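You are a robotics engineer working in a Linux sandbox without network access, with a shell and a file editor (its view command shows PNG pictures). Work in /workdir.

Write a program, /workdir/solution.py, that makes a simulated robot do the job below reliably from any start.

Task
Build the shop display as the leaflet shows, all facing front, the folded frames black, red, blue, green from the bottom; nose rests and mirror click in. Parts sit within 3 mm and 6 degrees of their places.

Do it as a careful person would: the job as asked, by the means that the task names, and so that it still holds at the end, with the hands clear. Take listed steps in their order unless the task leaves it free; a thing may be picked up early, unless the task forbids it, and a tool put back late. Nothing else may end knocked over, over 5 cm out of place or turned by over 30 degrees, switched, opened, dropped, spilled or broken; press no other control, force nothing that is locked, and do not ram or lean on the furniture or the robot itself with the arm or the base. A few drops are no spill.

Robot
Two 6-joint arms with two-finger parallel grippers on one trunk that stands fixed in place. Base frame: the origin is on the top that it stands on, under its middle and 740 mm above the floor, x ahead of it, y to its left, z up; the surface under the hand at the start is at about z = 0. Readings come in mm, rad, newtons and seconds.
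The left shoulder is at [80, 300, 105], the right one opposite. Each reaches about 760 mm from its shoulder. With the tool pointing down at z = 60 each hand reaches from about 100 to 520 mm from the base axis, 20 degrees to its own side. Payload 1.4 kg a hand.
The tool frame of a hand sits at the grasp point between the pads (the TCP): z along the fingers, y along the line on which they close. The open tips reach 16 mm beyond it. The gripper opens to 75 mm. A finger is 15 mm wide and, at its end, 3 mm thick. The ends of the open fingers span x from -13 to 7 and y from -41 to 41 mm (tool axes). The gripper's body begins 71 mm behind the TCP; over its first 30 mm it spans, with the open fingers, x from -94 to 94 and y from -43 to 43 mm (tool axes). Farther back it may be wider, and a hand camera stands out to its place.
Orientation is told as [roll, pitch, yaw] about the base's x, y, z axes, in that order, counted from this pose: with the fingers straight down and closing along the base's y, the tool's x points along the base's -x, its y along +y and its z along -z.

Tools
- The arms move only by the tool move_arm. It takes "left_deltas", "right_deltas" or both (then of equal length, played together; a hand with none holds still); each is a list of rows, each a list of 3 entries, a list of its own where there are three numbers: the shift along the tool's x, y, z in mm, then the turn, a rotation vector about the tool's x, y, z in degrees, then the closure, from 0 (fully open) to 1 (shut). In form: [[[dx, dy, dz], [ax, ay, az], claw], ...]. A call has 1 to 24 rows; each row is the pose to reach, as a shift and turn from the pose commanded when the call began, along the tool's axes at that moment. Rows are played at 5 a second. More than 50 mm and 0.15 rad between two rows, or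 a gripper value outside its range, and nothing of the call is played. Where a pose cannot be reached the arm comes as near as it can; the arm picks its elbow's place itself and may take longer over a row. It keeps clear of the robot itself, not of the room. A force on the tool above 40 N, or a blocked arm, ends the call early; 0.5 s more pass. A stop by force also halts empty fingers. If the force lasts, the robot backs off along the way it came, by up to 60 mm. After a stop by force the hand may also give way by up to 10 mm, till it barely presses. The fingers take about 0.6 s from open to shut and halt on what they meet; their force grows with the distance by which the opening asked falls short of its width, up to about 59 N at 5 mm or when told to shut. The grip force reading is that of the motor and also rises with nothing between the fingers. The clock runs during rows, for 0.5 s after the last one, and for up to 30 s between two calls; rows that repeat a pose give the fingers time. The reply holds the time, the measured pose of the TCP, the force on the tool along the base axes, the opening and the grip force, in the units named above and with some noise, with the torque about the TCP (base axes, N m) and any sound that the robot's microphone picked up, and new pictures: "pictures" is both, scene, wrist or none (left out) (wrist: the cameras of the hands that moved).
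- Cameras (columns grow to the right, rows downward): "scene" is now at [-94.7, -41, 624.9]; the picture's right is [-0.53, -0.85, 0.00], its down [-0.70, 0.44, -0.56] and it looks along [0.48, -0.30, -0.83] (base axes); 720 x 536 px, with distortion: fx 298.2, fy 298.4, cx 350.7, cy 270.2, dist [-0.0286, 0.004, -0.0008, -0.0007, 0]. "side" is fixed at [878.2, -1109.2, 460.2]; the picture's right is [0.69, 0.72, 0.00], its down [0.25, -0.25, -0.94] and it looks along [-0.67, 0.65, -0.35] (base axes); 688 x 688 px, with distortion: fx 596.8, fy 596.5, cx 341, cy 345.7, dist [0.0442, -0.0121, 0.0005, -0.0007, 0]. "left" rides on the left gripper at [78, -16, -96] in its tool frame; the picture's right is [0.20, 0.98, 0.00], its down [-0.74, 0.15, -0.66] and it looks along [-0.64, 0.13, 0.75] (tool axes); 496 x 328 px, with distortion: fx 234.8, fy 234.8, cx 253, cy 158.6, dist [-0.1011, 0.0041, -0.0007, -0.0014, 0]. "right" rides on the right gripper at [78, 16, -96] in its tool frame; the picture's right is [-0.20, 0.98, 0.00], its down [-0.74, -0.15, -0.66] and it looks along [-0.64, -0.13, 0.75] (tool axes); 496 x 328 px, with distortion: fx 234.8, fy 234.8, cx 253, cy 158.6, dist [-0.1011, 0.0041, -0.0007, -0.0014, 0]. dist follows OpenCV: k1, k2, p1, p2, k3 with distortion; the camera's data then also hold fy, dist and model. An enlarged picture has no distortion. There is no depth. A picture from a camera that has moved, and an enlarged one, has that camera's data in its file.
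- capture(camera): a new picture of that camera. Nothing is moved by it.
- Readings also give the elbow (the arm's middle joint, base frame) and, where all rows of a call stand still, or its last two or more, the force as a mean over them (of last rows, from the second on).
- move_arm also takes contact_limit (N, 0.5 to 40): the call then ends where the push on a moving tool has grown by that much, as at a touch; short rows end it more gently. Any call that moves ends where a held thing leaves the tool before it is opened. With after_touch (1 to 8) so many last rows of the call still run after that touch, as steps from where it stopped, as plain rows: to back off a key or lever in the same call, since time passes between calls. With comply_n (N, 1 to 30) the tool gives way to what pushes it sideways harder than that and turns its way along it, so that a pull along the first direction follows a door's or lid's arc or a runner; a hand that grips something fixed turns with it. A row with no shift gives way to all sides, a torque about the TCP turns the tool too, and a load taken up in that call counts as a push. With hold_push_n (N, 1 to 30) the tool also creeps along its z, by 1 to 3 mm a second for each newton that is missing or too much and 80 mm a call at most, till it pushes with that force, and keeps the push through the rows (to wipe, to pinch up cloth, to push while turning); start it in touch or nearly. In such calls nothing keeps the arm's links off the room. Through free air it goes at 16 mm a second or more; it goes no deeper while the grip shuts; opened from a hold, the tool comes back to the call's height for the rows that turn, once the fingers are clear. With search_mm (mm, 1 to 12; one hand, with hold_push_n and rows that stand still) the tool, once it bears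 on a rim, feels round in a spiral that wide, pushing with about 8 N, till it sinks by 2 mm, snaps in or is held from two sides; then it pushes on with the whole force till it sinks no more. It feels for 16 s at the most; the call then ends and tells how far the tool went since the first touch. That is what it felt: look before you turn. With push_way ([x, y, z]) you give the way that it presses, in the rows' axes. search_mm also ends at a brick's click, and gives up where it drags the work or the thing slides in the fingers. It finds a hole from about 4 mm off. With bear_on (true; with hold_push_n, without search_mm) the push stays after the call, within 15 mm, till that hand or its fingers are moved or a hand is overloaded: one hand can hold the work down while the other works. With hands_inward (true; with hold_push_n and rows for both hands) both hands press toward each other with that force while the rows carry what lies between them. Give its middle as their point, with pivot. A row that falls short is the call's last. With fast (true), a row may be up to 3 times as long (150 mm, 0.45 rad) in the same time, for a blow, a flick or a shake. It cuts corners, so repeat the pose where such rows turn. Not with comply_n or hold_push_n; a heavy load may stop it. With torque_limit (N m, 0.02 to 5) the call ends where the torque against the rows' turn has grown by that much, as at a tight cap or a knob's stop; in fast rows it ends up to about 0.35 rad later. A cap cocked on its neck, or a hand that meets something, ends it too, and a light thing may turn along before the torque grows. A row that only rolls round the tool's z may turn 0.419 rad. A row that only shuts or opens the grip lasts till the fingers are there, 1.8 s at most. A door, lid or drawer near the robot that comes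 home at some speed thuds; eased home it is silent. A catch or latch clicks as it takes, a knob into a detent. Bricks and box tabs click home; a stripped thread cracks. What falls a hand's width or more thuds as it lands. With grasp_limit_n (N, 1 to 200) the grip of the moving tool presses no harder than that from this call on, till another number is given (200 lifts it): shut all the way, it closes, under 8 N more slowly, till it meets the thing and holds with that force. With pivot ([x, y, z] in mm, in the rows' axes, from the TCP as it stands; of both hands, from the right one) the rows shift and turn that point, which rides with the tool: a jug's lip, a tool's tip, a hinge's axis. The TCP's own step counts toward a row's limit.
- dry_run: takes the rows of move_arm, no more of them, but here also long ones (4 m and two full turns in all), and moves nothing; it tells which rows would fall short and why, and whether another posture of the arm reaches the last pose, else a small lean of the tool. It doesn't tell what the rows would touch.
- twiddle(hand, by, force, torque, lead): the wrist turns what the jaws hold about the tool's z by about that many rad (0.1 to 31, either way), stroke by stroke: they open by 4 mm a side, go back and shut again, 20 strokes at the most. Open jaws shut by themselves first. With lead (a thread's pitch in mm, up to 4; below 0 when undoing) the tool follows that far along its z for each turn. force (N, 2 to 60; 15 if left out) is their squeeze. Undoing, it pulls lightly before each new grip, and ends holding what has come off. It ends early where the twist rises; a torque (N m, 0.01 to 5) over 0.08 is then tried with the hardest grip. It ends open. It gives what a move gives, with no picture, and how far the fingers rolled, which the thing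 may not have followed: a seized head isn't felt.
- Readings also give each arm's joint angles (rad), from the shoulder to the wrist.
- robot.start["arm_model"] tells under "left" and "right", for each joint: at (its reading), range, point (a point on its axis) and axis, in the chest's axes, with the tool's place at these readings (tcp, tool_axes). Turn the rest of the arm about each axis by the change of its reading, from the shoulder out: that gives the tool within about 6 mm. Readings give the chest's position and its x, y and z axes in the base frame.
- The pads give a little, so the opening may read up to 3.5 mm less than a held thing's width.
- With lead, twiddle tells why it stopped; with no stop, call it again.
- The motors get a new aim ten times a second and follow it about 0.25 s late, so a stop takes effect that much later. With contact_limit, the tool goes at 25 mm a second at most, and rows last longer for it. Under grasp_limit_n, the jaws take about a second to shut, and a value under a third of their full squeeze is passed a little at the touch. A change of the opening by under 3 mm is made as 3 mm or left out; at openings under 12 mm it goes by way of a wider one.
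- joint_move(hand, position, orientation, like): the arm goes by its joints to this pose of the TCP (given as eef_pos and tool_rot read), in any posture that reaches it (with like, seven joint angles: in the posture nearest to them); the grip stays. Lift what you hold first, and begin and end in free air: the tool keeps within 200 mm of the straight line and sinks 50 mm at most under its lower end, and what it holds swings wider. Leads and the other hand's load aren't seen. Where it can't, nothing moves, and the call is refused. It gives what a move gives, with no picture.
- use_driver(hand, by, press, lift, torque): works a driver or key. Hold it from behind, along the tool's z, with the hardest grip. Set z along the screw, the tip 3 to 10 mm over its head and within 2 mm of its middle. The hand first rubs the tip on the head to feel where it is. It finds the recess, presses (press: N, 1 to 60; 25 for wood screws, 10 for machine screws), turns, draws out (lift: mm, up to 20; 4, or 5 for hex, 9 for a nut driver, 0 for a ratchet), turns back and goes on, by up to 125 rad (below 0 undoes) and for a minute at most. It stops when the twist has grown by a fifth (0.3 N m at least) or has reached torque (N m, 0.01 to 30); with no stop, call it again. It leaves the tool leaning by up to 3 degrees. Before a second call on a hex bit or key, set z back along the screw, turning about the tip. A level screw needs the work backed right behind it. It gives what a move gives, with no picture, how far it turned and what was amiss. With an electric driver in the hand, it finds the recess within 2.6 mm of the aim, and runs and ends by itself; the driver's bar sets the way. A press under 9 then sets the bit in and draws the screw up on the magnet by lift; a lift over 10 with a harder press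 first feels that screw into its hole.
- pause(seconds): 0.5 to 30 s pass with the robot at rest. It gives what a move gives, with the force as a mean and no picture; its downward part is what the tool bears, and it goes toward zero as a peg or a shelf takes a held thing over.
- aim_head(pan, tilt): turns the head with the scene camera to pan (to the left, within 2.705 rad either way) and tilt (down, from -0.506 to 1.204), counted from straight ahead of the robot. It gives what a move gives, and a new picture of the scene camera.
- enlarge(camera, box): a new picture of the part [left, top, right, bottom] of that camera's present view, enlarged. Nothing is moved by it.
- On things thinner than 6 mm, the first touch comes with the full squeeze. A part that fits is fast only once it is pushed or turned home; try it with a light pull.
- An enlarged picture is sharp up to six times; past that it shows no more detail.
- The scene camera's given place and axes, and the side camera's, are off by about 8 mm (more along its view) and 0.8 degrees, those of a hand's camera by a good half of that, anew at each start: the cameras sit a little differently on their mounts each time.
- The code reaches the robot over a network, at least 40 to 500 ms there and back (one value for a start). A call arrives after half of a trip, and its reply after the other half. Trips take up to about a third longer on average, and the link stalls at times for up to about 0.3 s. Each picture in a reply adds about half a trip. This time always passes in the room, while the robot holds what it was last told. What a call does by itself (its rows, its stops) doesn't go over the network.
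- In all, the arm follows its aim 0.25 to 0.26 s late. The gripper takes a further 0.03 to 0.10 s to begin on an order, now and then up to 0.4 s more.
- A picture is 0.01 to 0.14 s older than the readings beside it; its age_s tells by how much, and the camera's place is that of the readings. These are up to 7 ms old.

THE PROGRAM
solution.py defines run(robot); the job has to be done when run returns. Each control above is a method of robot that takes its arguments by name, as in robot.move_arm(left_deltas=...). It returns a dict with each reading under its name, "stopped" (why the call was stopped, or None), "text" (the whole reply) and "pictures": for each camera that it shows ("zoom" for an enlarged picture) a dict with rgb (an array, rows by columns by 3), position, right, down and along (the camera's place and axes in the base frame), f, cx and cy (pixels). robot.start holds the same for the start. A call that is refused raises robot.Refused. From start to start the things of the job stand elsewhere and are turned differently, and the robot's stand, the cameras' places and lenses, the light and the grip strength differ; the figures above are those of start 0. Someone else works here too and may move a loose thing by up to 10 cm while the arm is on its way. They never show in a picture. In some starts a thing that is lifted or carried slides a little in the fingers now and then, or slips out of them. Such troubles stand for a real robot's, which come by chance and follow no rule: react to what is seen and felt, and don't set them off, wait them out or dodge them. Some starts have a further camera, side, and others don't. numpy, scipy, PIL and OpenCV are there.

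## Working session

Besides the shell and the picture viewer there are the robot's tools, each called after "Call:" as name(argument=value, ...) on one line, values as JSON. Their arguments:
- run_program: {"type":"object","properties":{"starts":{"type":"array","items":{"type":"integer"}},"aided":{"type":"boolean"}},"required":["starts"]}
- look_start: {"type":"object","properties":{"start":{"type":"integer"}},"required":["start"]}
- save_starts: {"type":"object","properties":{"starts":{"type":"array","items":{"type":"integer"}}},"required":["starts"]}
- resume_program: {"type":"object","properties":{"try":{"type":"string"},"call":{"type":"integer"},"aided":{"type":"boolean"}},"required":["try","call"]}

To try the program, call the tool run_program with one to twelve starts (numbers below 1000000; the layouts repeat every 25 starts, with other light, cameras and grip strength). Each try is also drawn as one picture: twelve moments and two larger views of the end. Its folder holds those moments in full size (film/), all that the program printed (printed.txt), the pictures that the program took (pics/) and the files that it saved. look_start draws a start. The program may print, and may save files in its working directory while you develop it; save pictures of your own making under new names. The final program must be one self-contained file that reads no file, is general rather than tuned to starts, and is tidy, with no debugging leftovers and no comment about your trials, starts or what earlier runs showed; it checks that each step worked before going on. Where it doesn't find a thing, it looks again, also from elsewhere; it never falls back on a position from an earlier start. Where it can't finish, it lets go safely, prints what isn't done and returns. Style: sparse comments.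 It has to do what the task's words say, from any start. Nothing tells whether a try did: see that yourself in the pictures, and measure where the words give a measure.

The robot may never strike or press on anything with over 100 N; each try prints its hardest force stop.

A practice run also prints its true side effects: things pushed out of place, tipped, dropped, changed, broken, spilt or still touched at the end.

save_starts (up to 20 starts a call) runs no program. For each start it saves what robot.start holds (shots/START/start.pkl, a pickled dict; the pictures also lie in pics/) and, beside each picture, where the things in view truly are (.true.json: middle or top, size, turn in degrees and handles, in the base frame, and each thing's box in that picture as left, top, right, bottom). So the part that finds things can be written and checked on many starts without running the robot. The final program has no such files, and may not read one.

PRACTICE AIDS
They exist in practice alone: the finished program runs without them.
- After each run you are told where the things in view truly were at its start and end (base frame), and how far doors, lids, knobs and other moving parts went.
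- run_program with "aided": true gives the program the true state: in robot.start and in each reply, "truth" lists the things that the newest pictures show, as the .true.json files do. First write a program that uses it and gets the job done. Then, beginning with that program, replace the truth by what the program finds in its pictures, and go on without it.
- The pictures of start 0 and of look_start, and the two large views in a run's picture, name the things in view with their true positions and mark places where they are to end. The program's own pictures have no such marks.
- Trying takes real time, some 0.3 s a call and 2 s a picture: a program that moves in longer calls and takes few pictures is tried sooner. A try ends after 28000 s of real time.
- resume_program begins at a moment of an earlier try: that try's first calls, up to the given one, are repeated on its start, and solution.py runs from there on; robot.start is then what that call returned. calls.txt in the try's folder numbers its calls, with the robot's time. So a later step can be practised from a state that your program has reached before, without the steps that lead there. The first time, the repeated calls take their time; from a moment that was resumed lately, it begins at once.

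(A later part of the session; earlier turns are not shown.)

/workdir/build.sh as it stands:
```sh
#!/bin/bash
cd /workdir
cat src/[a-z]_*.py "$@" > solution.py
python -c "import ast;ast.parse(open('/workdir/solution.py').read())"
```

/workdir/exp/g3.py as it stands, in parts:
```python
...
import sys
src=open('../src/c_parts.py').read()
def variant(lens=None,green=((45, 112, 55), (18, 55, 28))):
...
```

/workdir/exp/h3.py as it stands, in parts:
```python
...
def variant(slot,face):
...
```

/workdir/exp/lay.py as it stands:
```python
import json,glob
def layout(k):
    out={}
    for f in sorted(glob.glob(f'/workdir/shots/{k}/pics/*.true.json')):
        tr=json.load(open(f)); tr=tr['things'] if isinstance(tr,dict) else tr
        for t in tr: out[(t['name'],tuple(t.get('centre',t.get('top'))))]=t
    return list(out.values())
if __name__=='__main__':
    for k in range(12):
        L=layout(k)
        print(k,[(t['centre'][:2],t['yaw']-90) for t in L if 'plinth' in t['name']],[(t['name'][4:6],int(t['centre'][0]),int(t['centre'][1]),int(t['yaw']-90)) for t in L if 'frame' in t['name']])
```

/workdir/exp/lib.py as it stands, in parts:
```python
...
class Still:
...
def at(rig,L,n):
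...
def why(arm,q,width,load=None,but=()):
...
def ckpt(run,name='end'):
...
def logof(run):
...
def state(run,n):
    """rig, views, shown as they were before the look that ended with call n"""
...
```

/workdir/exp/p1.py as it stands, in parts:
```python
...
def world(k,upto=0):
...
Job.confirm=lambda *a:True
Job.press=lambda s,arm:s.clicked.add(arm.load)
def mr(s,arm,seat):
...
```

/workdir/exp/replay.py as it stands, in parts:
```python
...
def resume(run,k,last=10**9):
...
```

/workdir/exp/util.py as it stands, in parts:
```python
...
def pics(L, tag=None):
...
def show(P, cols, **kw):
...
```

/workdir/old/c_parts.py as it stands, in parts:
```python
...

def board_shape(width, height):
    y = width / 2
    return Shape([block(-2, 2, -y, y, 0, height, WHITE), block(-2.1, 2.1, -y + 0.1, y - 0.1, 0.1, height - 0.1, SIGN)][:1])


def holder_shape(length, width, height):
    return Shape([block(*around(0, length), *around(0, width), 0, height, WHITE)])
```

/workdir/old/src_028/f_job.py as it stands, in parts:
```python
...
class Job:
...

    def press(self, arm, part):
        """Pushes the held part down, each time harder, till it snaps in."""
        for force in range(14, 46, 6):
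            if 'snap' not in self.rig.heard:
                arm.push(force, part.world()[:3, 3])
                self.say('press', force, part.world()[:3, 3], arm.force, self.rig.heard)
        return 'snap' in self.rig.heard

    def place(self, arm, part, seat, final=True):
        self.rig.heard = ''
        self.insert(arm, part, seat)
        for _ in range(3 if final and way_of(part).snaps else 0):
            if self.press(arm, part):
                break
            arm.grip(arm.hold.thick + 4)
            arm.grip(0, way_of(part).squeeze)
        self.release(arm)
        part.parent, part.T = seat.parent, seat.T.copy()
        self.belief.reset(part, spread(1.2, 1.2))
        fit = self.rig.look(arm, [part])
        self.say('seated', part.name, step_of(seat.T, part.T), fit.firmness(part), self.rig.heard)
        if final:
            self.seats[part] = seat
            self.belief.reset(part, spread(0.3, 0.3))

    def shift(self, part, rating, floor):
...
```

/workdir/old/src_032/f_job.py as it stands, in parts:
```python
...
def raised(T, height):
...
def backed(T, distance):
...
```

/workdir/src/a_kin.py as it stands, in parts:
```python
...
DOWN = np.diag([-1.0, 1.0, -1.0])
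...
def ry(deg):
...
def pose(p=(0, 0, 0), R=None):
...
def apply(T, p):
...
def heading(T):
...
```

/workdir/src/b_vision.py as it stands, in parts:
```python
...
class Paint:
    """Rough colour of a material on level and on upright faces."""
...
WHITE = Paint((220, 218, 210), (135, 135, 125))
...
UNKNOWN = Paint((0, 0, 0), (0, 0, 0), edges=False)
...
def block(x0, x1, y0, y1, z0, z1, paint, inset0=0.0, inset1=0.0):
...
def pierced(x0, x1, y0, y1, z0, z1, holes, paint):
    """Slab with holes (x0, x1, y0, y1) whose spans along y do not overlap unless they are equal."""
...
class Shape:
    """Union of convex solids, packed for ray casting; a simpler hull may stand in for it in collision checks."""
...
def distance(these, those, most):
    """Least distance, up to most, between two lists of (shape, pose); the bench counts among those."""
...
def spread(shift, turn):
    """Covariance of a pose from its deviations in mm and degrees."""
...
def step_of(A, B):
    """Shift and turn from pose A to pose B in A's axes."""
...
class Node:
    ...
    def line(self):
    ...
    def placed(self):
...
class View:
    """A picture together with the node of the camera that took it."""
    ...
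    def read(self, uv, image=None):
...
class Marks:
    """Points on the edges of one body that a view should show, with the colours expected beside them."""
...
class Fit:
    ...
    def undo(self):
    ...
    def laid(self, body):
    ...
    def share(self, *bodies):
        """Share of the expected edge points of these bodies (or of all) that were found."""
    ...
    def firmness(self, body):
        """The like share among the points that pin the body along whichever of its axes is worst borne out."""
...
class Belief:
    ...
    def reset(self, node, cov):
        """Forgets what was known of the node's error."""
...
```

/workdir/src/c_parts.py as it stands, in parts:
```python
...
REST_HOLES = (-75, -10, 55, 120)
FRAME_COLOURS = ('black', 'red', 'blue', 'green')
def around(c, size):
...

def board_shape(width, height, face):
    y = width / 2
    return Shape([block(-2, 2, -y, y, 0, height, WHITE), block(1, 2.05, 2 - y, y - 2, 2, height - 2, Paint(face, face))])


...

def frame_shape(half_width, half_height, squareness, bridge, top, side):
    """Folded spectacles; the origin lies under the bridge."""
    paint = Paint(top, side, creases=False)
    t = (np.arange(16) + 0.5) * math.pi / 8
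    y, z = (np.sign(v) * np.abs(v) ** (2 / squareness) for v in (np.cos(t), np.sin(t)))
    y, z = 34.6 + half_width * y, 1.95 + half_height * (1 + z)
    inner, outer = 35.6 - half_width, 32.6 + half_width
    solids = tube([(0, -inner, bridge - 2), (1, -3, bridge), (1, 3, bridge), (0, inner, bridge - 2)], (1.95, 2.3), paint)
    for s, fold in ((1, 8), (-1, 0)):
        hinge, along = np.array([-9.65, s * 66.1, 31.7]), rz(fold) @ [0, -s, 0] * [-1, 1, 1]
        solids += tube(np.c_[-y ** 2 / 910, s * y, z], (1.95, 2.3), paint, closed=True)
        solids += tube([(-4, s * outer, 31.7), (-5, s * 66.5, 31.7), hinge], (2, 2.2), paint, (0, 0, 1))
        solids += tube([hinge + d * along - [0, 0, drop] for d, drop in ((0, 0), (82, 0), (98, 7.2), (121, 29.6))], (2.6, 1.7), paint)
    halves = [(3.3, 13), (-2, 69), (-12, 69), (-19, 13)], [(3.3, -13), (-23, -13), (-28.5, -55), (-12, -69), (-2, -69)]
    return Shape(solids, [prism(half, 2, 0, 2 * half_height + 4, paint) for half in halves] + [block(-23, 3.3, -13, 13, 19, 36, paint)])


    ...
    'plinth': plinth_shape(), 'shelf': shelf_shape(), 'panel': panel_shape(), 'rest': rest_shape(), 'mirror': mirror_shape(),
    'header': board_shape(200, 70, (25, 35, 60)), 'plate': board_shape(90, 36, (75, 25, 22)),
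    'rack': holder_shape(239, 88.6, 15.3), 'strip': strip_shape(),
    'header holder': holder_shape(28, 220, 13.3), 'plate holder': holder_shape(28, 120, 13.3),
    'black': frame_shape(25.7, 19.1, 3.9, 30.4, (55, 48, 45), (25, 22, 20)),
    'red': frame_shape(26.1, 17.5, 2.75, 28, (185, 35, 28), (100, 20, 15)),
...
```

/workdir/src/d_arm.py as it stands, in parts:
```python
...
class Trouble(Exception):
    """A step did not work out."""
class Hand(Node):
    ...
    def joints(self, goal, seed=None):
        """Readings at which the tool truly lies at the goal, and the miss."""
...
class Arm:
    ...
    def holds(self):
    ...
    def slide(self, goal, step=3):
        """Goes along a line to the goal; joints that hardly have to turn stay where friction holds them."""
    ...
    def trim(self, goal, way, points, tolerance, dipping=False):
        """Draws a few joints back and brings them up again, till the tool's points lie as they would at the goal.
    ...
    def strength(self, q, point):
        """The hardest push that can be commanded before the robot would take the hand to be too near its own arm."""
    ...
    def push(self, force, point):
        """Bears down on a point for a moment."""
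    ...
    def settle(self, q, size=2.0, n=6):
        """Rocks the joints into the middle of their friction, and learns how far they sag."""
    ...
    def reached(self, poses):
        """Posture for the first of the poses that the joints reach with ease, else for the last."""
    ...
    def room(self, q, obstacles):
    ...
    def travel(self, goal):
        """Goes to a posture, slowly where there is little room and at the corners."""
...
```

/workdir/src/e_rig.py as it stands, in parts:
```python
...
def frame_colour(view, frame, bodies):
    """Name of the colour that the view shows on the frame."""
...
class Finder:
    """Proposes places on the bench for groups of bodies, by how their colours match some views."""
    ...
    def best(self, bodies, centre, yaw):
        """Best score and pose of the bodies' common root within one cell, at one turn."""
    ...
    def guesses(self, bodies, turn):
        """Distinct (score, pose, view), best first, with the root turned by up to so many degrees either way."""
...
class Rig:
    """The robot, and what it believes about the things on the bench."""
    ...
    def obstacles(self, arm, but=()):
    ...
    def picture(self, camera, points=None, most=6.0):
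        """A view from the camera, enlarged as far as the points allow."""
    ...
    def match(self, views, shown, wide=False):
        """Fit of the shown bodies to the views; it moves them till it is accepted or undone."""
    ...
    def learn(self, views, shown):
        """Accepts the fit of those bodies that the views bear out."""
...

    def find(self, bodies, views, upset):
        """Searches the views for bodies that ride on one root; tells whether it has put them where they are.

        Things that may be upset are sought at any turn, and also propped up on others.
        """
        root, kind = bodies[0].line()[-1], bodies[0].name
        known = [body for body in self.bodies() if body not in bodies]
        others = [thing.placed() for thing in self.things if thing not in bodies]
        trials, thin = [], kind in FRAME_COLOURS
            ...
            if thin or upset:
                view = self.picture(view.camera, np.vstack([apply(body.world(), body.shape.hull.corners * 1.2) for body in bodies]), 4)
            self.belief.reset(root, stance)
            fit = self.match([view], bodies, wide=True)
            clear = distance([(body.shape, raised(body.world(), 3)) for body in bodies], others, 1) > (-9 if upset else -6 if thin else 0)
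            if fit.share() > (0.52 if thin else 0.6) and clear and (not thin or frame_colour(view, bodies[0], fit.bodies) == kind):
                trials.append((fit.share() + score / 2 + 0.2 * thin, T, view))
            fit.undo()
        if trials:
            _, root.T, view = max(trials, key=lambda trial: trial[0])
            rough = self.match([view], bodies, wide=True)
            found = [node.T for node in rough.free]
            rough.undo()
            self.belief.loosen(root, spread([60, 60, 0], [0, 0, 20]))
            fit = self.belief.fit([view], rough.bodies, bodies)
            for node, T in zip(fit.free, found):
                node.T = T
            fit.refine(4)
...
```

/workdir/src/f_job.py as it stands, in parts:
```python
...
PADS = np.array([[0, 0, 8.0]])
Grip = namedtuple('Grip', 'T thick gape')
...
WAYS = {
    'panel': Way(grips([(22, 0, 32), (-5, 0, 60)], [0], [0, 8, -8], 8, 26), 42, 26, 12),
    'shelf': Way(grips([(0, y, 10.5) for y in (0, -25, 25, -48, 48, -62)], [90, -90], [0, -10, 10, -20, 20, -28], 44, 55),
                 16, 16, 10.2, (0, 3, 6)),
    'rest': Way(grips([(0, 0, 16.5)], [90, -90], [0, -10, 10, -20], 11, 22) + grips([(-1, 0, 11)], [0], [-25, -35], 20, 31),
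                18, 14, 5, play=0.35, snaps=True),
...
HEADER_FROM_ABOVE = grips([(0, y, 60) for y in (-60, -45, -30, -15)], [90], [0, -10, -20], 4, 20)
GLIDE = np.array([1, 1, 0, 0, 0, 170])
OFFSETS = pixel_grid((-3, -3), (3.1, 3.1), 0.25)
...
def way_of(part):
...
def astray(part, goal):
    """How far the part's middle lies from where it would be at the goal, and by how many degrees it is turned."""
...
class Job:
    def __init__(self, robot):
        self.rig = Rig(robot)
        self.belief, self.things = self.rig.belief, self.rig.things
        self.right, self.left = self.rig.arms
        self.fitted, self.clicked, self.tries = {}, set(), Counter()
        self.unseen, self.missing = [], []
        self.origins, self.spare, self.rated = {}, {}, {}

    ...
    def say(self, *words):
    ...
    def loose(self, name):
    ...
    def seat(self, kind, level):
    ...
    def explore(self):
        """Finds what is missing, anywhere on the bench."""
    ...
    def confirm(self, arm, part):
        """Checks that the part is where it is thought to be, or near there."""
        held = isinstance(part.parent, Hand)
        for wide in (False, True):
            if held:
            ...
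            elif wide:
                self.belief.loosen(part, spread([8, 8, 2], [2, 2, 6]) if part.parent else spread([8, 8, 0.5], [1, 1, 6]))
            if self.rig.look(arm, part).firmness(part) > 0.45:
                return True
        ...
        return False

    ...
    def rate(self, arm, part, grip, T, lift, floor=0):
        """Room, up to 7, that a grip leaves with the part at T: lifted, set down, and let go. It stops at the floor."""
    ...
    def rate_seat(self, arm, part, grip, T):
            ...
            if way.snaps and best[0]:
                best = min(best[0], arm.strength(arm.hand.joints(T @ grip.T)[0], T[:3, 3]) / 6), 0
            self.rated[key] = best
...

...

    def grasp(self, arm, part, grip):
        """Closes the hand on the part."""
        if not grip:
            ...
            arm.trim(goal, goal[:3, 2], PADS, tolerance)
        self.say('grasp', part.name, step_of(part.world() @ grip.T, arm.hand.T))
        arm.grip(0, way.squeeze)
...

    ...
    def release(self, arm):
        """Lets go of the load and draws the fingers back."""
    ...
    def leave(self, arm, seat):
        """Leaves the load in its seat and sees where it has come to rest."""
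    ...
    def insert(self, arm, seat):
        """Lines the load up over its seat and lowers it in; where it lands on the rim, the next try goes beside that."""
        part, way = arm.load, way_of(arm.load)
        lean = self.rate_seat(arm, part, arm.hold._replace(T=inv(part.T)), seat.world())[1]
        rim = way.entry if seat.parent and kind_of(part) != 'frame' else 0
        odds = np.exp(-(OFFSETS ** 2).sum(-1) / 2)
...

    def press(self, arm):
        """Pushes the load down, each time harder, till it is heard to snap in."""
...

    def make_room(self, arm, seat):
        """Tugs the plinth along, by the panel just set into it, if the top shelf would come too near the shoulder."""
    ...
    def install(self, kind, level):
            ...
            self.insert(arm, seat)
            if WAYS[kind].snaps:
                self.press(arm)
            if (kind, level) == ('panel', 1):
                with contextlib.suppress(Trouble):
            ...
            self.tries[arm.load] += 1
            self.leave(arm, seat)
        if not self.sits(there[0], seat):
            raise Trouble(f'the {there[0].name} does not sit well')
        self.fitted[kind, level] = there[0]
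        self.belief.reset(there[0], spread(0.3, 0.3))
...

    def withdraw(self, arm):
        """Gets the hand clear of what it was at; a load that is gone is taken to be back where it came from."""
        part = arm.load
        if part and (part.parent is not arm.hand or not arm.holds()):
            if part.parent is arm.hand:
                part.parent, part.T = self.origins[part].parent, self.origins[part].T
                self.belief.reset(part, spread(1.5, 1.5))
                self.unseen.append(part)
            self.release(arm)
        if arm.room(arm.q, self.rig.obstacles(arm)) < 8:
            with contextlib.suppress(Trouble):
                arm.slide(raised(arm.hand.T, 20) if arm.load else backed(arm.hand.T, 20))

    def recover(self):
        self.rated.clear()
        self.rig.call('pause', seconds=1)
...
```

```bash
cd /workdir/exp; cat > h4.py <<'E'
from h3 import *
for name in ('plate','header'):
  for run in ('032_start28','033_start75','033_start76','033_start82'):
    S=open(glob.glob(f'/workdir/runs/{run}*')[0]+'/say.txt').read().split('\n')
    k=[i for i,l in enumerate(S) if ' hover ' in l and 'install '+name in [m for m in S[:i] if '==' in m][-1]]
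    ns=[int(l.split()[0]) for l in S[k[0]-3:k[-1]] if ' look ' in l] if k else [544,549,553] if name=='plate' else []
    for n in ns[:4]:
        out=''
        for slot,face in ((1,1),(1,0)):
            variant(slot,face)
            rig,views,shown=state(run,n); p=[b for b in shown if b.name==name][0]; T0=p.T.copy()
            fit=rig.learn(views,shown); out+=' | %2d/%3d'%(100*fit.firmness(p),fit.laid(p))+str(step_of(T0,p.T)[:3].round(1))
        print(name,run,n,out,flush=True)
E
time python h4.py
```

```text
plate 032_start28 482  | 91/123[0.4 0.3 0.6] | 92/123[0.4 0.3 0.5]
plate 032_start28 488  | 89/ 93[-0.  -0.  -0.3] | 89/ 93[-0.  -0.  -0.3]
plate 033_start75 831  | 94/112[0.2 0.5 0.4] | 94/112[0.2 0.5 0.4]
plate 033_start75 836  | 90/ 94[-0.  -0.  -0.2] | 90/ 94[-0.  -0.  -0.2]
plate 033_start76 544  | 90/100[0.1 0.2 0.4] | 90/ 99[0.1 0.2 0.4]
plate 033_start76 549  | 89/ 93[ 0.   0.1 -0.1] | 89/ 93[ 0.   0.1 -0.1]
plate 033_start76 553  | 90/ 93[0.1 0.1 0.1] | 90/ 93[0.1 0.1 0.1]
plate 033_start82 588  | 92/ 94[-0.  0.  0.] | 92/ 94[-0.  0.  0.]
plate 033_start82 593  | 92/ 92[-0.   0.1  0. ] | 92/ 92[-0.   0.1  0. ]
plate 033_start82 597  | 91/ 94[-0.1 -0.  -0. ] | 91/ 94[-0.1 -0.  -0. ]
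header 032_start28 641  | 77/191[-0.2 -0.3  0.4] | 77/191[-0.2 -0.3  0.4]
header 032_start28 648  | 78/191[-0.1  0.1  0.2] | 78/191[-0.1  0.1  0.2]
header 032_start28 660  | 77/161[ 0.1  0.  -0.5] | 77/161[ 0.1  0.  -0.5]
header 032_start28 675  | 78/158[-0.   0.1 -0.1] | 78/158[-0.   0.1 -0.1]
header 033_start75 952  | 89/205[0.1 0.2 0.4] | 89/205[0.1 0.2 0.4]
header 033_start75 957  | 89/188[0.1 0.1 0.4] | 89/188[0.1 0.1 0.4]
header 033_start75 964  | 88/181[-0.2 -0.  -0.7] | 88/181[-0.2 -0.  -0.7]
header 033_start75 974  | 90/164[-0.  -0.1 -0.3] | 90/164[-0.  -0.1 -0.3]
header 033_start82 735  | 72/129[ 0.2 -0.2  0.7] | 72/129[ 0.2 -0.2  0.7]
header 033_start82 745  | 64/ 69[-0.1  0.  -0. ] | 64/ 69[-0.1  0.  -0. ]
header 033_start82 752  | 75/101[ 0.1 -0.1  0.2] | 75/101[ 0.1 -0.1  0.2]
header 033_start82 767  | 75/102[ 0.  -0.1  0.1] | 75/102[ 0.  -0.1  0.1]
real	0m48.857s
user	1m5.206s
sys	0m0.268s
```

```bash
cd /workdir && python - <<'E'
s=open('src/c_parts.py').read()
old=s[s.index("def board_shape"):s.index("def frame_shape")]
new='''def board_shape(width, height):
    y = width / 2
    return Shape([block(-2, 2, -y, y, 0, height, WHITE), block(1, 2.05, 2 - y, y - 2, 2, height - 2, UNKNOWN)])


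def holder_shape(length, width, holes):
    span = around(0, length) + around(0, width)
    floor = block(*span, 0, 3, Paint((70, 70, 66), WHITE.side))
    holes = [around(x, along) + around(0, across) for x, along, across in holes]
    return Shape(pierced(*span, 3, 13.3, holes, WHITE) + [floor], [block(*span, 0, 13.3, WHITE)])


'''
s=s.replace(old,new)
old=s[s.index("    'header': board_shape"):s.index("    'black': frame_shape")]
new='''    'header': board_shape(200, 70), 'plate': board_shape(90, 36),
    'rack': Shape([block(*around(0, 239), *around(0, 88.6), 0, 15.3, WHITE)]),
    'strip': holder_shape(316, 44, [(-140, 8.6, 8.6)] + [(x, 6.6, 8.6) for x in REST_HOLES]),
    'header holder': holder_shape(28, 220, [(0, 4.8, 200.8)]), 'plate holder': holder_shape(28, 120, [(0, 4.8, 90.8)]),
'''
s=s.replace(old,new)
open('src/c_parts.py','w').write(s)

s=open('src/e_rig.py').read()
old=s[s.index("    def find(self, bodies, views, upset):"):s.index("        if trials:\n")]
new='''    def plausible(self, fit, upset):
        """Whether the bodies of a trial fit are borne out, are mostly in sight, and have room where they stand."""
        bodies, view = fit.shown, fit.views[0]
        thin = bodies[0].name in FRAME_COLOURS
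        in_sight = sum(len(marks.edge) for marks in fit.marks) / max(sum(len(Marks(view, body, bodies, 7).edge) for body in bodies), 40)
        lifted = [(body.shape, raised(body.world(), 15 if upset else 3)) for body in bodies]
        clear = all(distance(lifted, [thing.placed()], 1) > (-6 if thing.name in FRAME_COLOURS else 0) for thing in self.things)
        borne_out = fit.share() > (0.52 if thin else 0.6) and in_sight > (0.6 if thin or upset else 0.3)
        return borne_out and clear and (not thin or frame_colour(view, bodies[0], fit.bodies) == bodies[0].name)

    def find(self, bodies, views, upset):
        """Searches the views for bodies that ride on one root; tells whether it has put them where they are.

        Things that may be upset are sought at any turn, and also propped up on others.
        """
        root, trials, thin = bodies[0].line()[-1], [], bodies[0].name in FRAME_COLOURS
        stance = spread([8, 8, 9], [5, 5, 4]) if upset else spread([5, 5, 0.2], [0.15, 0.15, 4])
        for score, T, view in Finder(views, self.bodies()).guesses(bodies, 180 if upset else 35)[:6 if thin or upset else 3]:
            if score < (0.06 if thin else 0.15) or any(trial[0] > 1 for trial in trials):
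                break
            root.T = T
            if thin or upset:
                view = self.picture(view.camera, np.vstack([apply(body.world(), body.shape.hull.corners * 1.2) for body in bodies]), 4)
            self.belief.reset(root, stance)
            fit = self.match([view], bodies, wide=True)
            if self.plausible(fit, upset):
                trials.append((fit.share() + score / 2 + 0.2 * thin, T, view))
            fit.undo()
'''
s=s.replace(old,new)
open('src/e_rig.py','w').write(s)

s=open('src/f_job.py').read()
s=s.replace("spread([8, 8, 2], [2, 2, 6]) if part.parent else","spread([8, 8, 5], [4, 4, 6]) if part.parent else")
s=s.replace("best = min(best[0], arm.strength(arm.hand.joints(T @ grip.T)[0], T[:3, 3]) / 6), 0","best = min(best[0], 2 + arm.strength(arm.hand.joints(T @ grip.T)[0], T[:3, 3]) / 8), 0")
old=s[s.index("    def press(self, arm):"):s.index("    def make_room(")]
new='''    def press(self, arm, part):
        """Pushes the part down, each time harder, till it is heard to snap in."""
        point = part.world()[:3, 3]
        for force in range(14, arm.strength(arm.q, point) + 6, 6):
            if 'snap' not in self.rig.heard:
                arm.push(force, point)
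                self.say('press', force, arm.hand.T[:3, 3], arm.force, self.rig.heard)
        if 'snap' in self.rig.heard:
            self.clicked.add(part)

    def tamp(self, arm, part):
        """Presses a rest home with the fingertips astride its top, in a posture that can push harder than a grip."""
        def merit(grip):
            q = arm.hand.joints(part.world() @ grip.T)[0]
            return min(self.rate(arm, part, grip, part.world(), 0), arm.strength(q, part.world()[:3, 3]) / 6)

        grip = max(ASTRIDE, key=merit)
        self.say('note', 'tamp', merit(grip), step_of(DOWNWARD, grip.T)[3:] * 57)
        if merit(grip) > 0:
            arm.grip(grip.gape)
            self.approach(arm, part, grip, 8)
            self.press(arm, part)
            arm.slide(backed(arm.hand.T, 18))

'''
s=s.replace(old,new)
old=s[s.index("    def grasp(self, arm, part, grip):"):s.index("        self.say('grasp'")]
new='''    def approach(self, arm, part, grip, distance):
        """Lines the hand up at a distance from the part, and slides it on."""
        arm.travel(arm.reached([backed(part.world() @ grip.T, distance + more) for more in (22, 12, 5)]))
        arm.settle(arm.q)
        for back, tolerance in ((distance, 2), (0, 1)):
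            if not self.confirm(arm, part):
                self.unseen += [] if isinstance(part.parent, Hand) else [part]
                raise Trouble(f'the {part.name} is not where it was seen')
            goal = backed(part.world() @ grip.T, back)
            arm.slide(backed(goal, 1.5))
            arm.trim(goal, goal[:3, 2], PADS, tolerance)

    def grasp(self, arm, part, grip):
        """Closes the hand on the part."""
        if not grip:
            raise Trouble(f'no grip reaches the {part.name}')
        way = way_of(part)
        if arm.opening > grip.gape + 4:
            arm.grip(grip.gape)
        arm.width = grip.gape
        self.approach(arm, part, grip, way.back)
'''
s=s.replace(old,new)
s=s.replace("""            if WAYS[kind].snaps:
                self.press(arm)
""","""            if WAYS[kind].snaps:
                self.press(arm, arm.load)
""")
s=s.replace("""            self.leave(arm, seat)
        if not self.sits""","""            self.leave(arm, seat)
            if kind == 'rest' and there[0] not in self.clicked:
                self.tamp(arm, there[0])
        if not self.sits""")
s=s.replace("GLIDE = np","ASTRIDE = [Grip(pose([0, 0, 18.5], ry(tilt) @ DOWN) @ pose([-2, 0, -16]), 8, 8) for tilt in (-8, -3, -14, -20)]\nDOWNWARD = pose(R=DOWN)\nGLIDE = np")
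s=s.replace("""        part, way = arm.load, way_of(arm.load)
        lean =""","""        part, way = arm.load, way_of(arm.load)
        self.targets[part] = seat
        lean =""")
s=s.replace("self.origins, self.spare, self.rated = {}, {}, {}","self.origins, self.targets, self.spare, self.rated = {}, {}, {}, {}")
old=s[s.index("    def withdraw(self, arm):"):s.index("        if arm.room(arm.q, self.rig.obstacles(arm)) < 8:")]
new='''    def withdraw(self, arm):
        """Gets the hand clear of what it was at. A load that is gone is first sought in the seat or holder under the hand."""
        part = arm.load
        if part and (part.parent is not arm.hand or not arm.holds()):
            if part.parent is arm.hand:
                places = [self.origins[part], self.targets.get(part, self.origins[part])]
                under = min(places, key=lambda place: astray(part, place.world())[0])
                if astray(part, under.world())[0] < 90:
                    part.parent, part.T = under.parent, under.T.copy()
                else:
                    part.parent, part.T = None, pose(part.world()[:3, 3] * [1, 1, 0])
                self.belief.reset(part, spread(1.5, 1.5))
                self.unseen.append(part)
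            self.release(arm)
'''
s=s.replace(old,new)
open('src/f_job.py','w').write(s)
E
cd exp; cat > h5.py <<'E'
from lib import *
for run,k in (('033_start81',11),('033_start75',11),('033_start80',11),('033_start76',11),('033_start78',11),('033_start79',11),('033_start82',11)):
  job=ckpt(run,'ckpt_%02d'%k); arm=job.right; job.rated={}
  for lv in (3,2,1,0):
    part=job.fitted.get(('rest',lv)) or job.loose('rest')[0]; seat=job.seat('rest',lv); part.parent,part.T=seat.parent,raised(seat.T,1.3)
    print(run,lv,end=' | ')
    for g in ASTRIDE:
        q=arm.hand.joints(part.world()@g.T)[0]
        print('%.1f/%d'%(job.rate(arm,part,g,part.world(),0),arm.strength(q,part.world()[:3,3])),end=' ')
    print(why(arm,arm.hand.joints(part.world()@ASTRIDE[0].T)[0],8))
for g in ASTRIDE: print(apply(g.T,[[6,4,16],[-5.2,4,16]]))
E
python h5.py
```

```text
033_start81 3 | 7.0/44 7.0/44 7.0/44 7.0/44 m0.12(J4) f2-rest:1.4 f1-rest:1.4 f2-shelf:14.3 f1-shelf:14.3
033_start81 2 | 7.0/44 7.0/44 7.0/44 7.0/44 m0.29(J4) f2-rest:1.4 f1-rest:1.4 f2-shelf:14.3 f1-shelf:14.3
033_start81 1 | 7.0/44 7.0/44 7.0/44 7.0/44 m0.41(J4) f2-rest:1.4 f1-rest:1.4 f2-shelf:14.3 f1-shelf:14.3
033_start81 0 | 7.0/44 7.0/44 7.0/44 7.0/44 m0.47(J4) f2-rest:1.4 f1-rest:1.4 f2-shelf:14.3 f1-shelf:14.3
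033_start75 3 | 7.0/44 7.0/44 7.0/44 7.0/44 m0.14(J4) f1-rest:1.4 f2-rest:1.4 f1-shelf:14.3 f2-shelf:14.3
033_start75 2 | 7.0/44 7.0/44 7.0/44 7.0/44 m0.30(J4) f1-rest:1.4 f2-rest:1.4 f1-shelf:14.3 f2-shelf:14.3
033_start75 1 | 7.0/44 7.0/44 7.0/44 7.0/44 m0.41(J4) f1-rest:1.4 f2-rest:1.4 f1-shelf:14.3 f2-shelf:14.3
033_start75 0 | 7.0/44 7.0/44 7.0/44 7.0/44 m0.46(J4) f1-rest:1.4 f2-rest:1.4 f1-shelf:14.3 f2-shelf:14.3
033_start80 3 | 7.0/44 4.8/44 7.0/44 7.0/44 m0.09(J4) f1-rest:1.4 f2-rest:1.4 f1-shelf:14.3 f2-shelf:14.3
033_start80 2 | 7.0/44 7.0/44 7.0/44 7.0/44 m0.25(J4) f1-rest:1.4 f2-rest:1.4 f1-shelf:14.3 f2-shelf:14.3
033_start80 1 | 7.0/44 7.0/44 7.0/44 7.0/44 m0.37(J4) f1-rest:1.4 f2-rest:1.4 f1-shelf:14.3 f2-shelf:14.3
033_start80 0 | 7.0/44 7.0/44 7.0/44 7.0/44 m0.44(J4) f1-rest:1.4 f2-rest:1.4 f1-shelf:14.3 f2-shelf:14.3
033_start76 3 | 7.0/44 7.0/44 7.0/44 7.0/44 m0.19(J4) f1-rest:1.4 f2-rest:1.4 f1-shelf:14.3 f2-shelf:14.3
033_start76 2 | 7.0/44 7.0/44 7.0/44 7.0/44 m0.36(J4) f1-rest:1.4 f2-rest:1.4 f1-shelf:14.3 f2-shelf:14.3
033_start76 1 | 7.0/44 7.0/44 7.0/44 7.0/44 m0.49(J4) f1-rest:1.4 f2-rest:1.4 f1-shelf:14.3 f2-shelf:14.3
033_start76 0 | 7.0/44 7.0/44 7.0/44 7.0/44 m0.56(J4) f2-rest:1.4 f1-rest:1.4 upper-panel:13.3 f2-shelf:14.3
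033_start78 3 | 7.0/44 6.0/44 7.0/44 7.0/44 m0.11(J4) f2-rest:1.4 f1-rest:1.4 f2-shelf:14.3 f1-shelf:14.3
033_start78 2 | 7.0/44 7.0/44 7.0/44 7.0/44 m0.26(J4) f2-rest:1.4 f1-rest:1.4 f2-shelf:14.3 f1-shelf:14.3
033_start78 1 | 7.0/44 7.0/44 7.0/44 7.0/44 m0.37(J4) f2-rest:1.4 f1-rest:1.4 f2-shelf:14.3 f1-shelf:14.3
033_start78 0 | 7.0/44 7.0/44 7.0/44 7.0/44 m0.42(J4) f2-rest:1.4 f1-rest:1.4 f2-shelf:14.3 f1-shelf:14.3
033_start79 3 | 7.0/44 4.5/44 7.0/44 7.0/44 m0.09(J4) f2-rest:1.4 f1-rest:1.4 f2-shelf:14.3 f1-shelf:14.3
033_start79 2 | 7.0/44 7.0/44 7.0/44 7.0/44 m0.25(J4) f2-rest:1.4 f1-rest:1.4 f2-shelf:14.3 f1-shelf:14.3
033_start79 1 | 7.0/44 7.0/44 7.0/44 7.0/44 m0.35(J4) f2-rest:1.4 f1-rest:1.4 f2-shelf:14.3 f1-shelf:14.3
033_start79 0 | 7.0/44 7.0/44 7.0/44 7.0/44 m0.40(J4) f2-rest:1.4 f1-rest:1.4 f2-shelf:14.3 f1-shelf:14.3
033_start82 3 | 7.0/44 4.9/44 7.0/44 7.0/42 m0.09(J4) f1-rest:1.4 f2-rest:1.4 f1-shelf:14.3 f2-shelf:14.3
033_start82 2 | 7.0/44 7.0/44 7.0/44 7.0/44 m0.26(J4) f2-rest:1.4 f1-rest:1.4 f1-shelf:14.3 f2-shelf:14.3
033_start82 1 | 7.0/44 7.0/44 7.0/44 7.0/44 m0.39(J4) f2-rest:1.4 f1-rest:1.4 f1-shelf:14.3 f2-shelf:14.3
033_start82 0 | 7.0/44 6.4/44 7.0/44 7.0/44 m0.46(J4) f2-rest:1.4 f1-rest:1.4 upper-panel:9.2 f1-shelf:14.3
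[[-3.96  4.   17.94]
 [ 7.13  4.   19.5 ]]
[[-3.99  4.   18.29]
 [ 7.19  4.   18.88]]
[[-3.88  4.   17.53]
 [ 6.99  4.   20.24]]
[[-3.76  4.   17.13]
 [ 6.77  4.   20.96]]
```

```bash
cd /workdir && python - <<'E'
s=open('src/f_job.py').read()
old=s[s.index("        def merit(grip):"):s.index("    def make_room(")]
new='''        self.say('note', 'tamp')
        arm.grip(ASTRIDE.gape)
        self.approach(arm, part, ASTRIDE, 8)
        self.press(arm, part)
        arm.slide(backed(arm.hand.T, 18))

'''
s=s.replace(old,new)
s=s.replace("ASTRIDE = [Grip(pose([0, 0, 18.5], ry(tilt) @ DOWN) @ pose([-2, 0, -16]), 8, 8) for tilt in (-8, -3, -14, -20)]\nDOWNWARD = pose(R=DOWN)\n","ASTRIDE = Grip(pose([0, 0, 18.6], ry(-12) @ DOWN) @ pose([-5, 0, -16]), 8, 8)\n")
s=s.replace("""        for force in range(14, arm.strength(arm.q, point) + 6, 6):
""","""        most = arm.strength(arm.q, point)
        for force in *range(14, most, 6), most, most:
""")
open('src/f_job.py','w').write(s)
E
./build.sh exp/dev.py; cd exp; timeout 200 python p1.py 3 | cut -c1-1500; cat > h6.py <<'E'
from lib import *
import sys,time
for k in range(12):
    job=Job(Still(k)); rig=job.rig
    V=[View(rig.robot.start['pictures']['scene'],rig.head)]
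print('ok')
E
python h6.py
```

```text
3 [ 308. -345.] -3
| panel 7.0 x283 r(22,0,32)w0t0 | panel 7.0 x283 r(22,0,32)w0t0 | shelf 7.0 x413 r(0,0,10)w90t0 | shelf 7.0 x328 r(0,0,10)w90t0 | shelf 7.0 x171 r(0,0,10)w90t10 | shelf 7.0 x255 r(0,-48,10)w90t10 | rest 7.0 x270 r(0,0,16)w90t-10 
okTraceback (most recent call last):
  File "/workdir/exp/p1.py", line 94, in <module>
    SELF.clear(); getattr(job,s[0])(*s[1:])
                  ~~~~~~~~~~~~~~~~~^^^^^^^^
  File "/workdir/src/f_job.py", line 540, in install
    self.press(arm, arm.load)
    ~~~~~~~~~~^^^^^^^^^^^^^^^
TypeError: <lambda>() takes 2 positional arguments but 3 were given
```

```bash
cd /workdir/exp && sed -i 's/Job.press=lambda s,arm:s.clicked.add(arm.load)/Job.press=lambda s,arm,part:s.clicked.add(part)/' p1.py && cat > h7.py <<'E'
from replay import *
import sys
_p=Rig.plausible
def pl(s,fit,upset):
    r=_p(s,fit,upset); bodies,view=fit.shown,fit.views[0]
    vis=sum(len(m.edge) for m in fit.marks)/max(sum(len(Marks(view,b,bodies,7).edge) for b in bodies),40)
    if fit.share()>0.45: print('%s%s:%d,v%d(%d,%d)'%('+' if r else '-',bodies[0].name[:6],100*fit.share(),100*vis,*bodies[0].world()[:2,3]),end=' ')
    return r
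Rig.plausible=pl
for run in sys.argv[1:]:
  for k in (1,13):
    try: job=resume(run,k)
    except IndexError: continue
    if k==1:
        d,L=logof(run)
    print(run,k,end=' ')
    try: job.explore()
    except Done: pass
    print(flush=True)
E
(python h7.py 033_start75 033_start76 033_start77 033_start78 > ../tmp/a.txt 2>&1 & python h7.py 033_start79 033_start80 033_start81 033_start82 > ../tmp/b.txt 2>&1; wait); cat ../tmp/a.txt ../tmp/b.txt
```

```text
033_start75 1 +strip:87,v100(285,95) +plinth:98,v74(322,-327) +rack:93,v56(295,-540) +shelf:92,v100(407,-78) +shelf:90,v100(200,-65) +shelf:88,v100(281,-78) +shelf:87,v100(344,-65) +header:99,v100(123,-70) +plate :97,v100(128,-694) 
033_start75 13 -black:53,v19(436,-641) -red:65,v24(436,-633) DIVERGED 780 enlarge [371, 82, 551, 216] enlarge [167, 342, 347, 476]

033_start76 1 +strip:83,v100(284,103) +plinth:94,v69(318,-340) +rack:99,v56(294,-532) +shelf:91,v100(191,-69) +shelf:98,v100(425,-82) +shelf:86,v100(330,-82) +shelf:85,v100(267,-60) +header:99,v100(119,-69) +plate :90,v100(128,-689) 
033_start76 13 -black:71,v31(410,-661) -red:87,v39(407,-662) DIVERGED 491 enlarge [332, 106, 512, 240] enlarge [234, 134, 414, 268]

033_start77 1 +strip:86,v101(271,88) +plinth:99,v65(263,-326) +rack:88,v58(273,-536) +shelf:98,v100(406,-55) +shelf:96,v100(246,-46) +shelf:97,v100(317,-83) +shelf:89,v100(177,-83) +header:99,v100(105,-69) +plate :100,v100(110,-690) 
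033_start78 1 +strip:84,v100(284,99) +plinth:98,v67(312,-344) +rack:89,v61(289,-542) +shelf:98,v100(416,-78) +shelf:88,v100(330,-64) +shelf:86,v100(255,-43) +shelf:88,v100(173,-69) +header:99,v95(118,-65) +plate :94,v100(123,-689) 
033_start78 13 -black:65,v26(444,-378) DIVERGED 485 enlarge [253, 143, 433, 277] enlarge [138, 392, 318, 526]

033_start79 1 +strip:84,v100(282,90) +plinth:99,v64(282,-322) +rack:61,v84(239,-561) +rack:66,v78(262,-559) +shelf:98,v100(362,-64) +shelf:86,v100(267,-56) +shelf:84,v100(200,-83) +shelf:97,v100(426,-74) +header:98,v100(105,-73) +plate :94,v100(88,-694) 
033_start79 13 -black:51,v100(441,-647) +black:83,v77(305,-734) +red:91,v99(441,-647) +blue:90,v100(217,-668) -green:75,v41(459,-824) +green:83,v84(378,-723) 
033_start80 1 +strip:86,v100(281,88) +plinth:99,v65(290,-326) +shelf:98,v100(357,-78) +shelf:98,v100(430,-78) +shelf:93,v100(186,-82) +shelf:88,v100(268,-78) +header:98,v100(114,-69) +plate :99,v100(110,-694) +rack:97,v53(273,-537) 
033_start80 13 +black:94,v100(283,-668) +red:91,v100(435,-661) +blue:89,v100(214,-678) +green:72,v72(387,-721) 
033_start81 1 +strip:86,v100(287,92) +plinth:99,v71(304,-321) +rack:99,v55(286,-528) +shelf:93,v100(187,-56) +shelf:96,v100(403,-69) +shelf:89,v100(254,-65) +shelf:92,v100(331,-74) +header:98,v100(115,-60) +plate :95,v100(119,-685) 
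033_start82 1 +strip:87,v98(278,80) +plinth:100,v72(282,-323) +rack:78,v69(276,-559) +shelf:94,v100(416,-73) +shelf:94,v100(340,-74) +shelf:87,v100(263,-69) +shelf:95,v100(182,-74) +header:98,v100(119,-72) +plate :96,v100(110,-690) 
033_start82 13 -black:52,v100(453,-682) +black:90,v95(309,-714) +red:90,v99(453,-683) +blue:92,v100(214,-675) +green:72,v79(386,-729) 
```

```bash
cd /workdir/exp && cat > h8.py <<'E'
from replay import *
import sys
for run in ('033_start79','033_start82','033_start77'):
    for k in (2,3):
        job=ckpt(run,'ckpt_%02d'%k)
        print(run,k,[(t.name,t.world()[:3,3].round(0).tolist(),round(heading(t.world()),1)) for t in job.things if t.name in ('rack','plinth','plate holder')])
E
python h8.py; ../exp/say.sh 033_start79 0 40 | cut -c1-200; python - <<'E'
from lib import *
d,L=logof('033_start79'); P=pics([e for e in L if e['n'] in (1,)]); d,L=logof('033_start82'); P+=pics([e for e in L if e['n'] in (1,)]); d,L=logof('033_start80'); P+=pics([e for e in L if e['n'] in (1,)])
show(P,3,scale=0.9)
E
```

```text
033_start79 2 [('plinth', [308.0, -314.0, 20.0], -2.6), ('rack', [292.0, -530.0, 0.0], 0.0), ('plate holder', [122.0, -686.0, 0.0], 0.1)]
033_start79 3 [('plinth', [311.0, -313.0, 20.0], -2.5), ('rack', [295.0, -530.0, 0.0], 0.3), ('plate holder', [126.0, -687.0, 0.0], 0.3)]
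033_start82 2 [('plinth', [290.0, -324.0, 20.0], 6.4), ('rack', [290.0, -533.0, 0.0], -0.0), ('plate holder', [119.0, -689.0, 0.0], 0.1)]
033_start82 3 [('plinth', [289.0, -324.0, 20.0], 6.4), ('rack', [289.0, -533.0, 0.0], 0.1), ('plate holder', [119.0, -689.0, 0.0], 0.0)]
033_start77 2 [('plinth', [267.0, -322.0, 20.0], -4.0), ('rack', [280.0, -531.0, 0.0], -0.3), ('plate holder', [109.0, -686.0, -0.0], -0.3)]
033_start77 3 [('plinth', [268.0, -321.0, 20.0], -3.8), ('rack', [280.0, -529.0, 0.0], -0.1), ('plate holder', [110.0, -685.0, -0.0], -0.2)]
0   look 
0   look 
0 == 0 expect strip plinth rack shelf shelf shelf shelf header plate
0 == 1 calibrate
7   look 
10   look 
15   look 
18   look 
18 == 2 install panel 0
18 plan panel 7.00 [ 289.8  -558.36   16.05]
24   look 
28   look 
31 grasp panel [-0.8 0.2 0.7 | -0.3 -0.0 0.6]
32 closed 7.40
36   look 
36 held [-0.5 -0.1 0.4 | 0.0 0.0 0.0]
```

View /workdir/tmp/m.png

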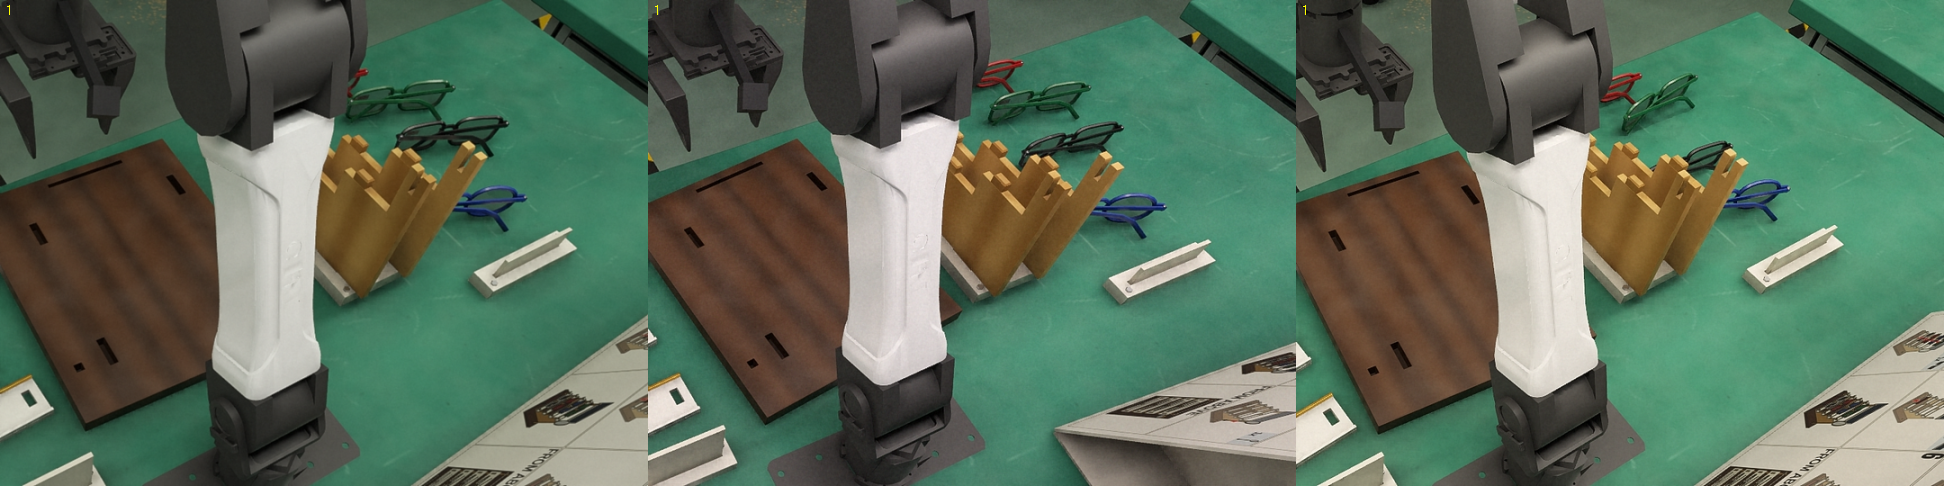

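```bash
cd /workdir && ls && wc -l src/* && cat dev.json && cat build.sh
```

```text
build.sh
dev.json
exp
old
pics
runs
shots
solution.py
src
start0
tmp
   144 src/a_kin.py
   516 src/b_vision.py
   136 src/c_parts.py
   355 src/d_arm.py
   241 src/e_rig.py
   661 src/f_job.py
     6 src/run.txt
  2059 total
{"stop":99}
#!/bin/bash
cd /workdir
cat src/[a-z]_*.py "$@" > solution.py
python -c "import ast;ast.parse(open('/workdir/solution.py').read())"
```

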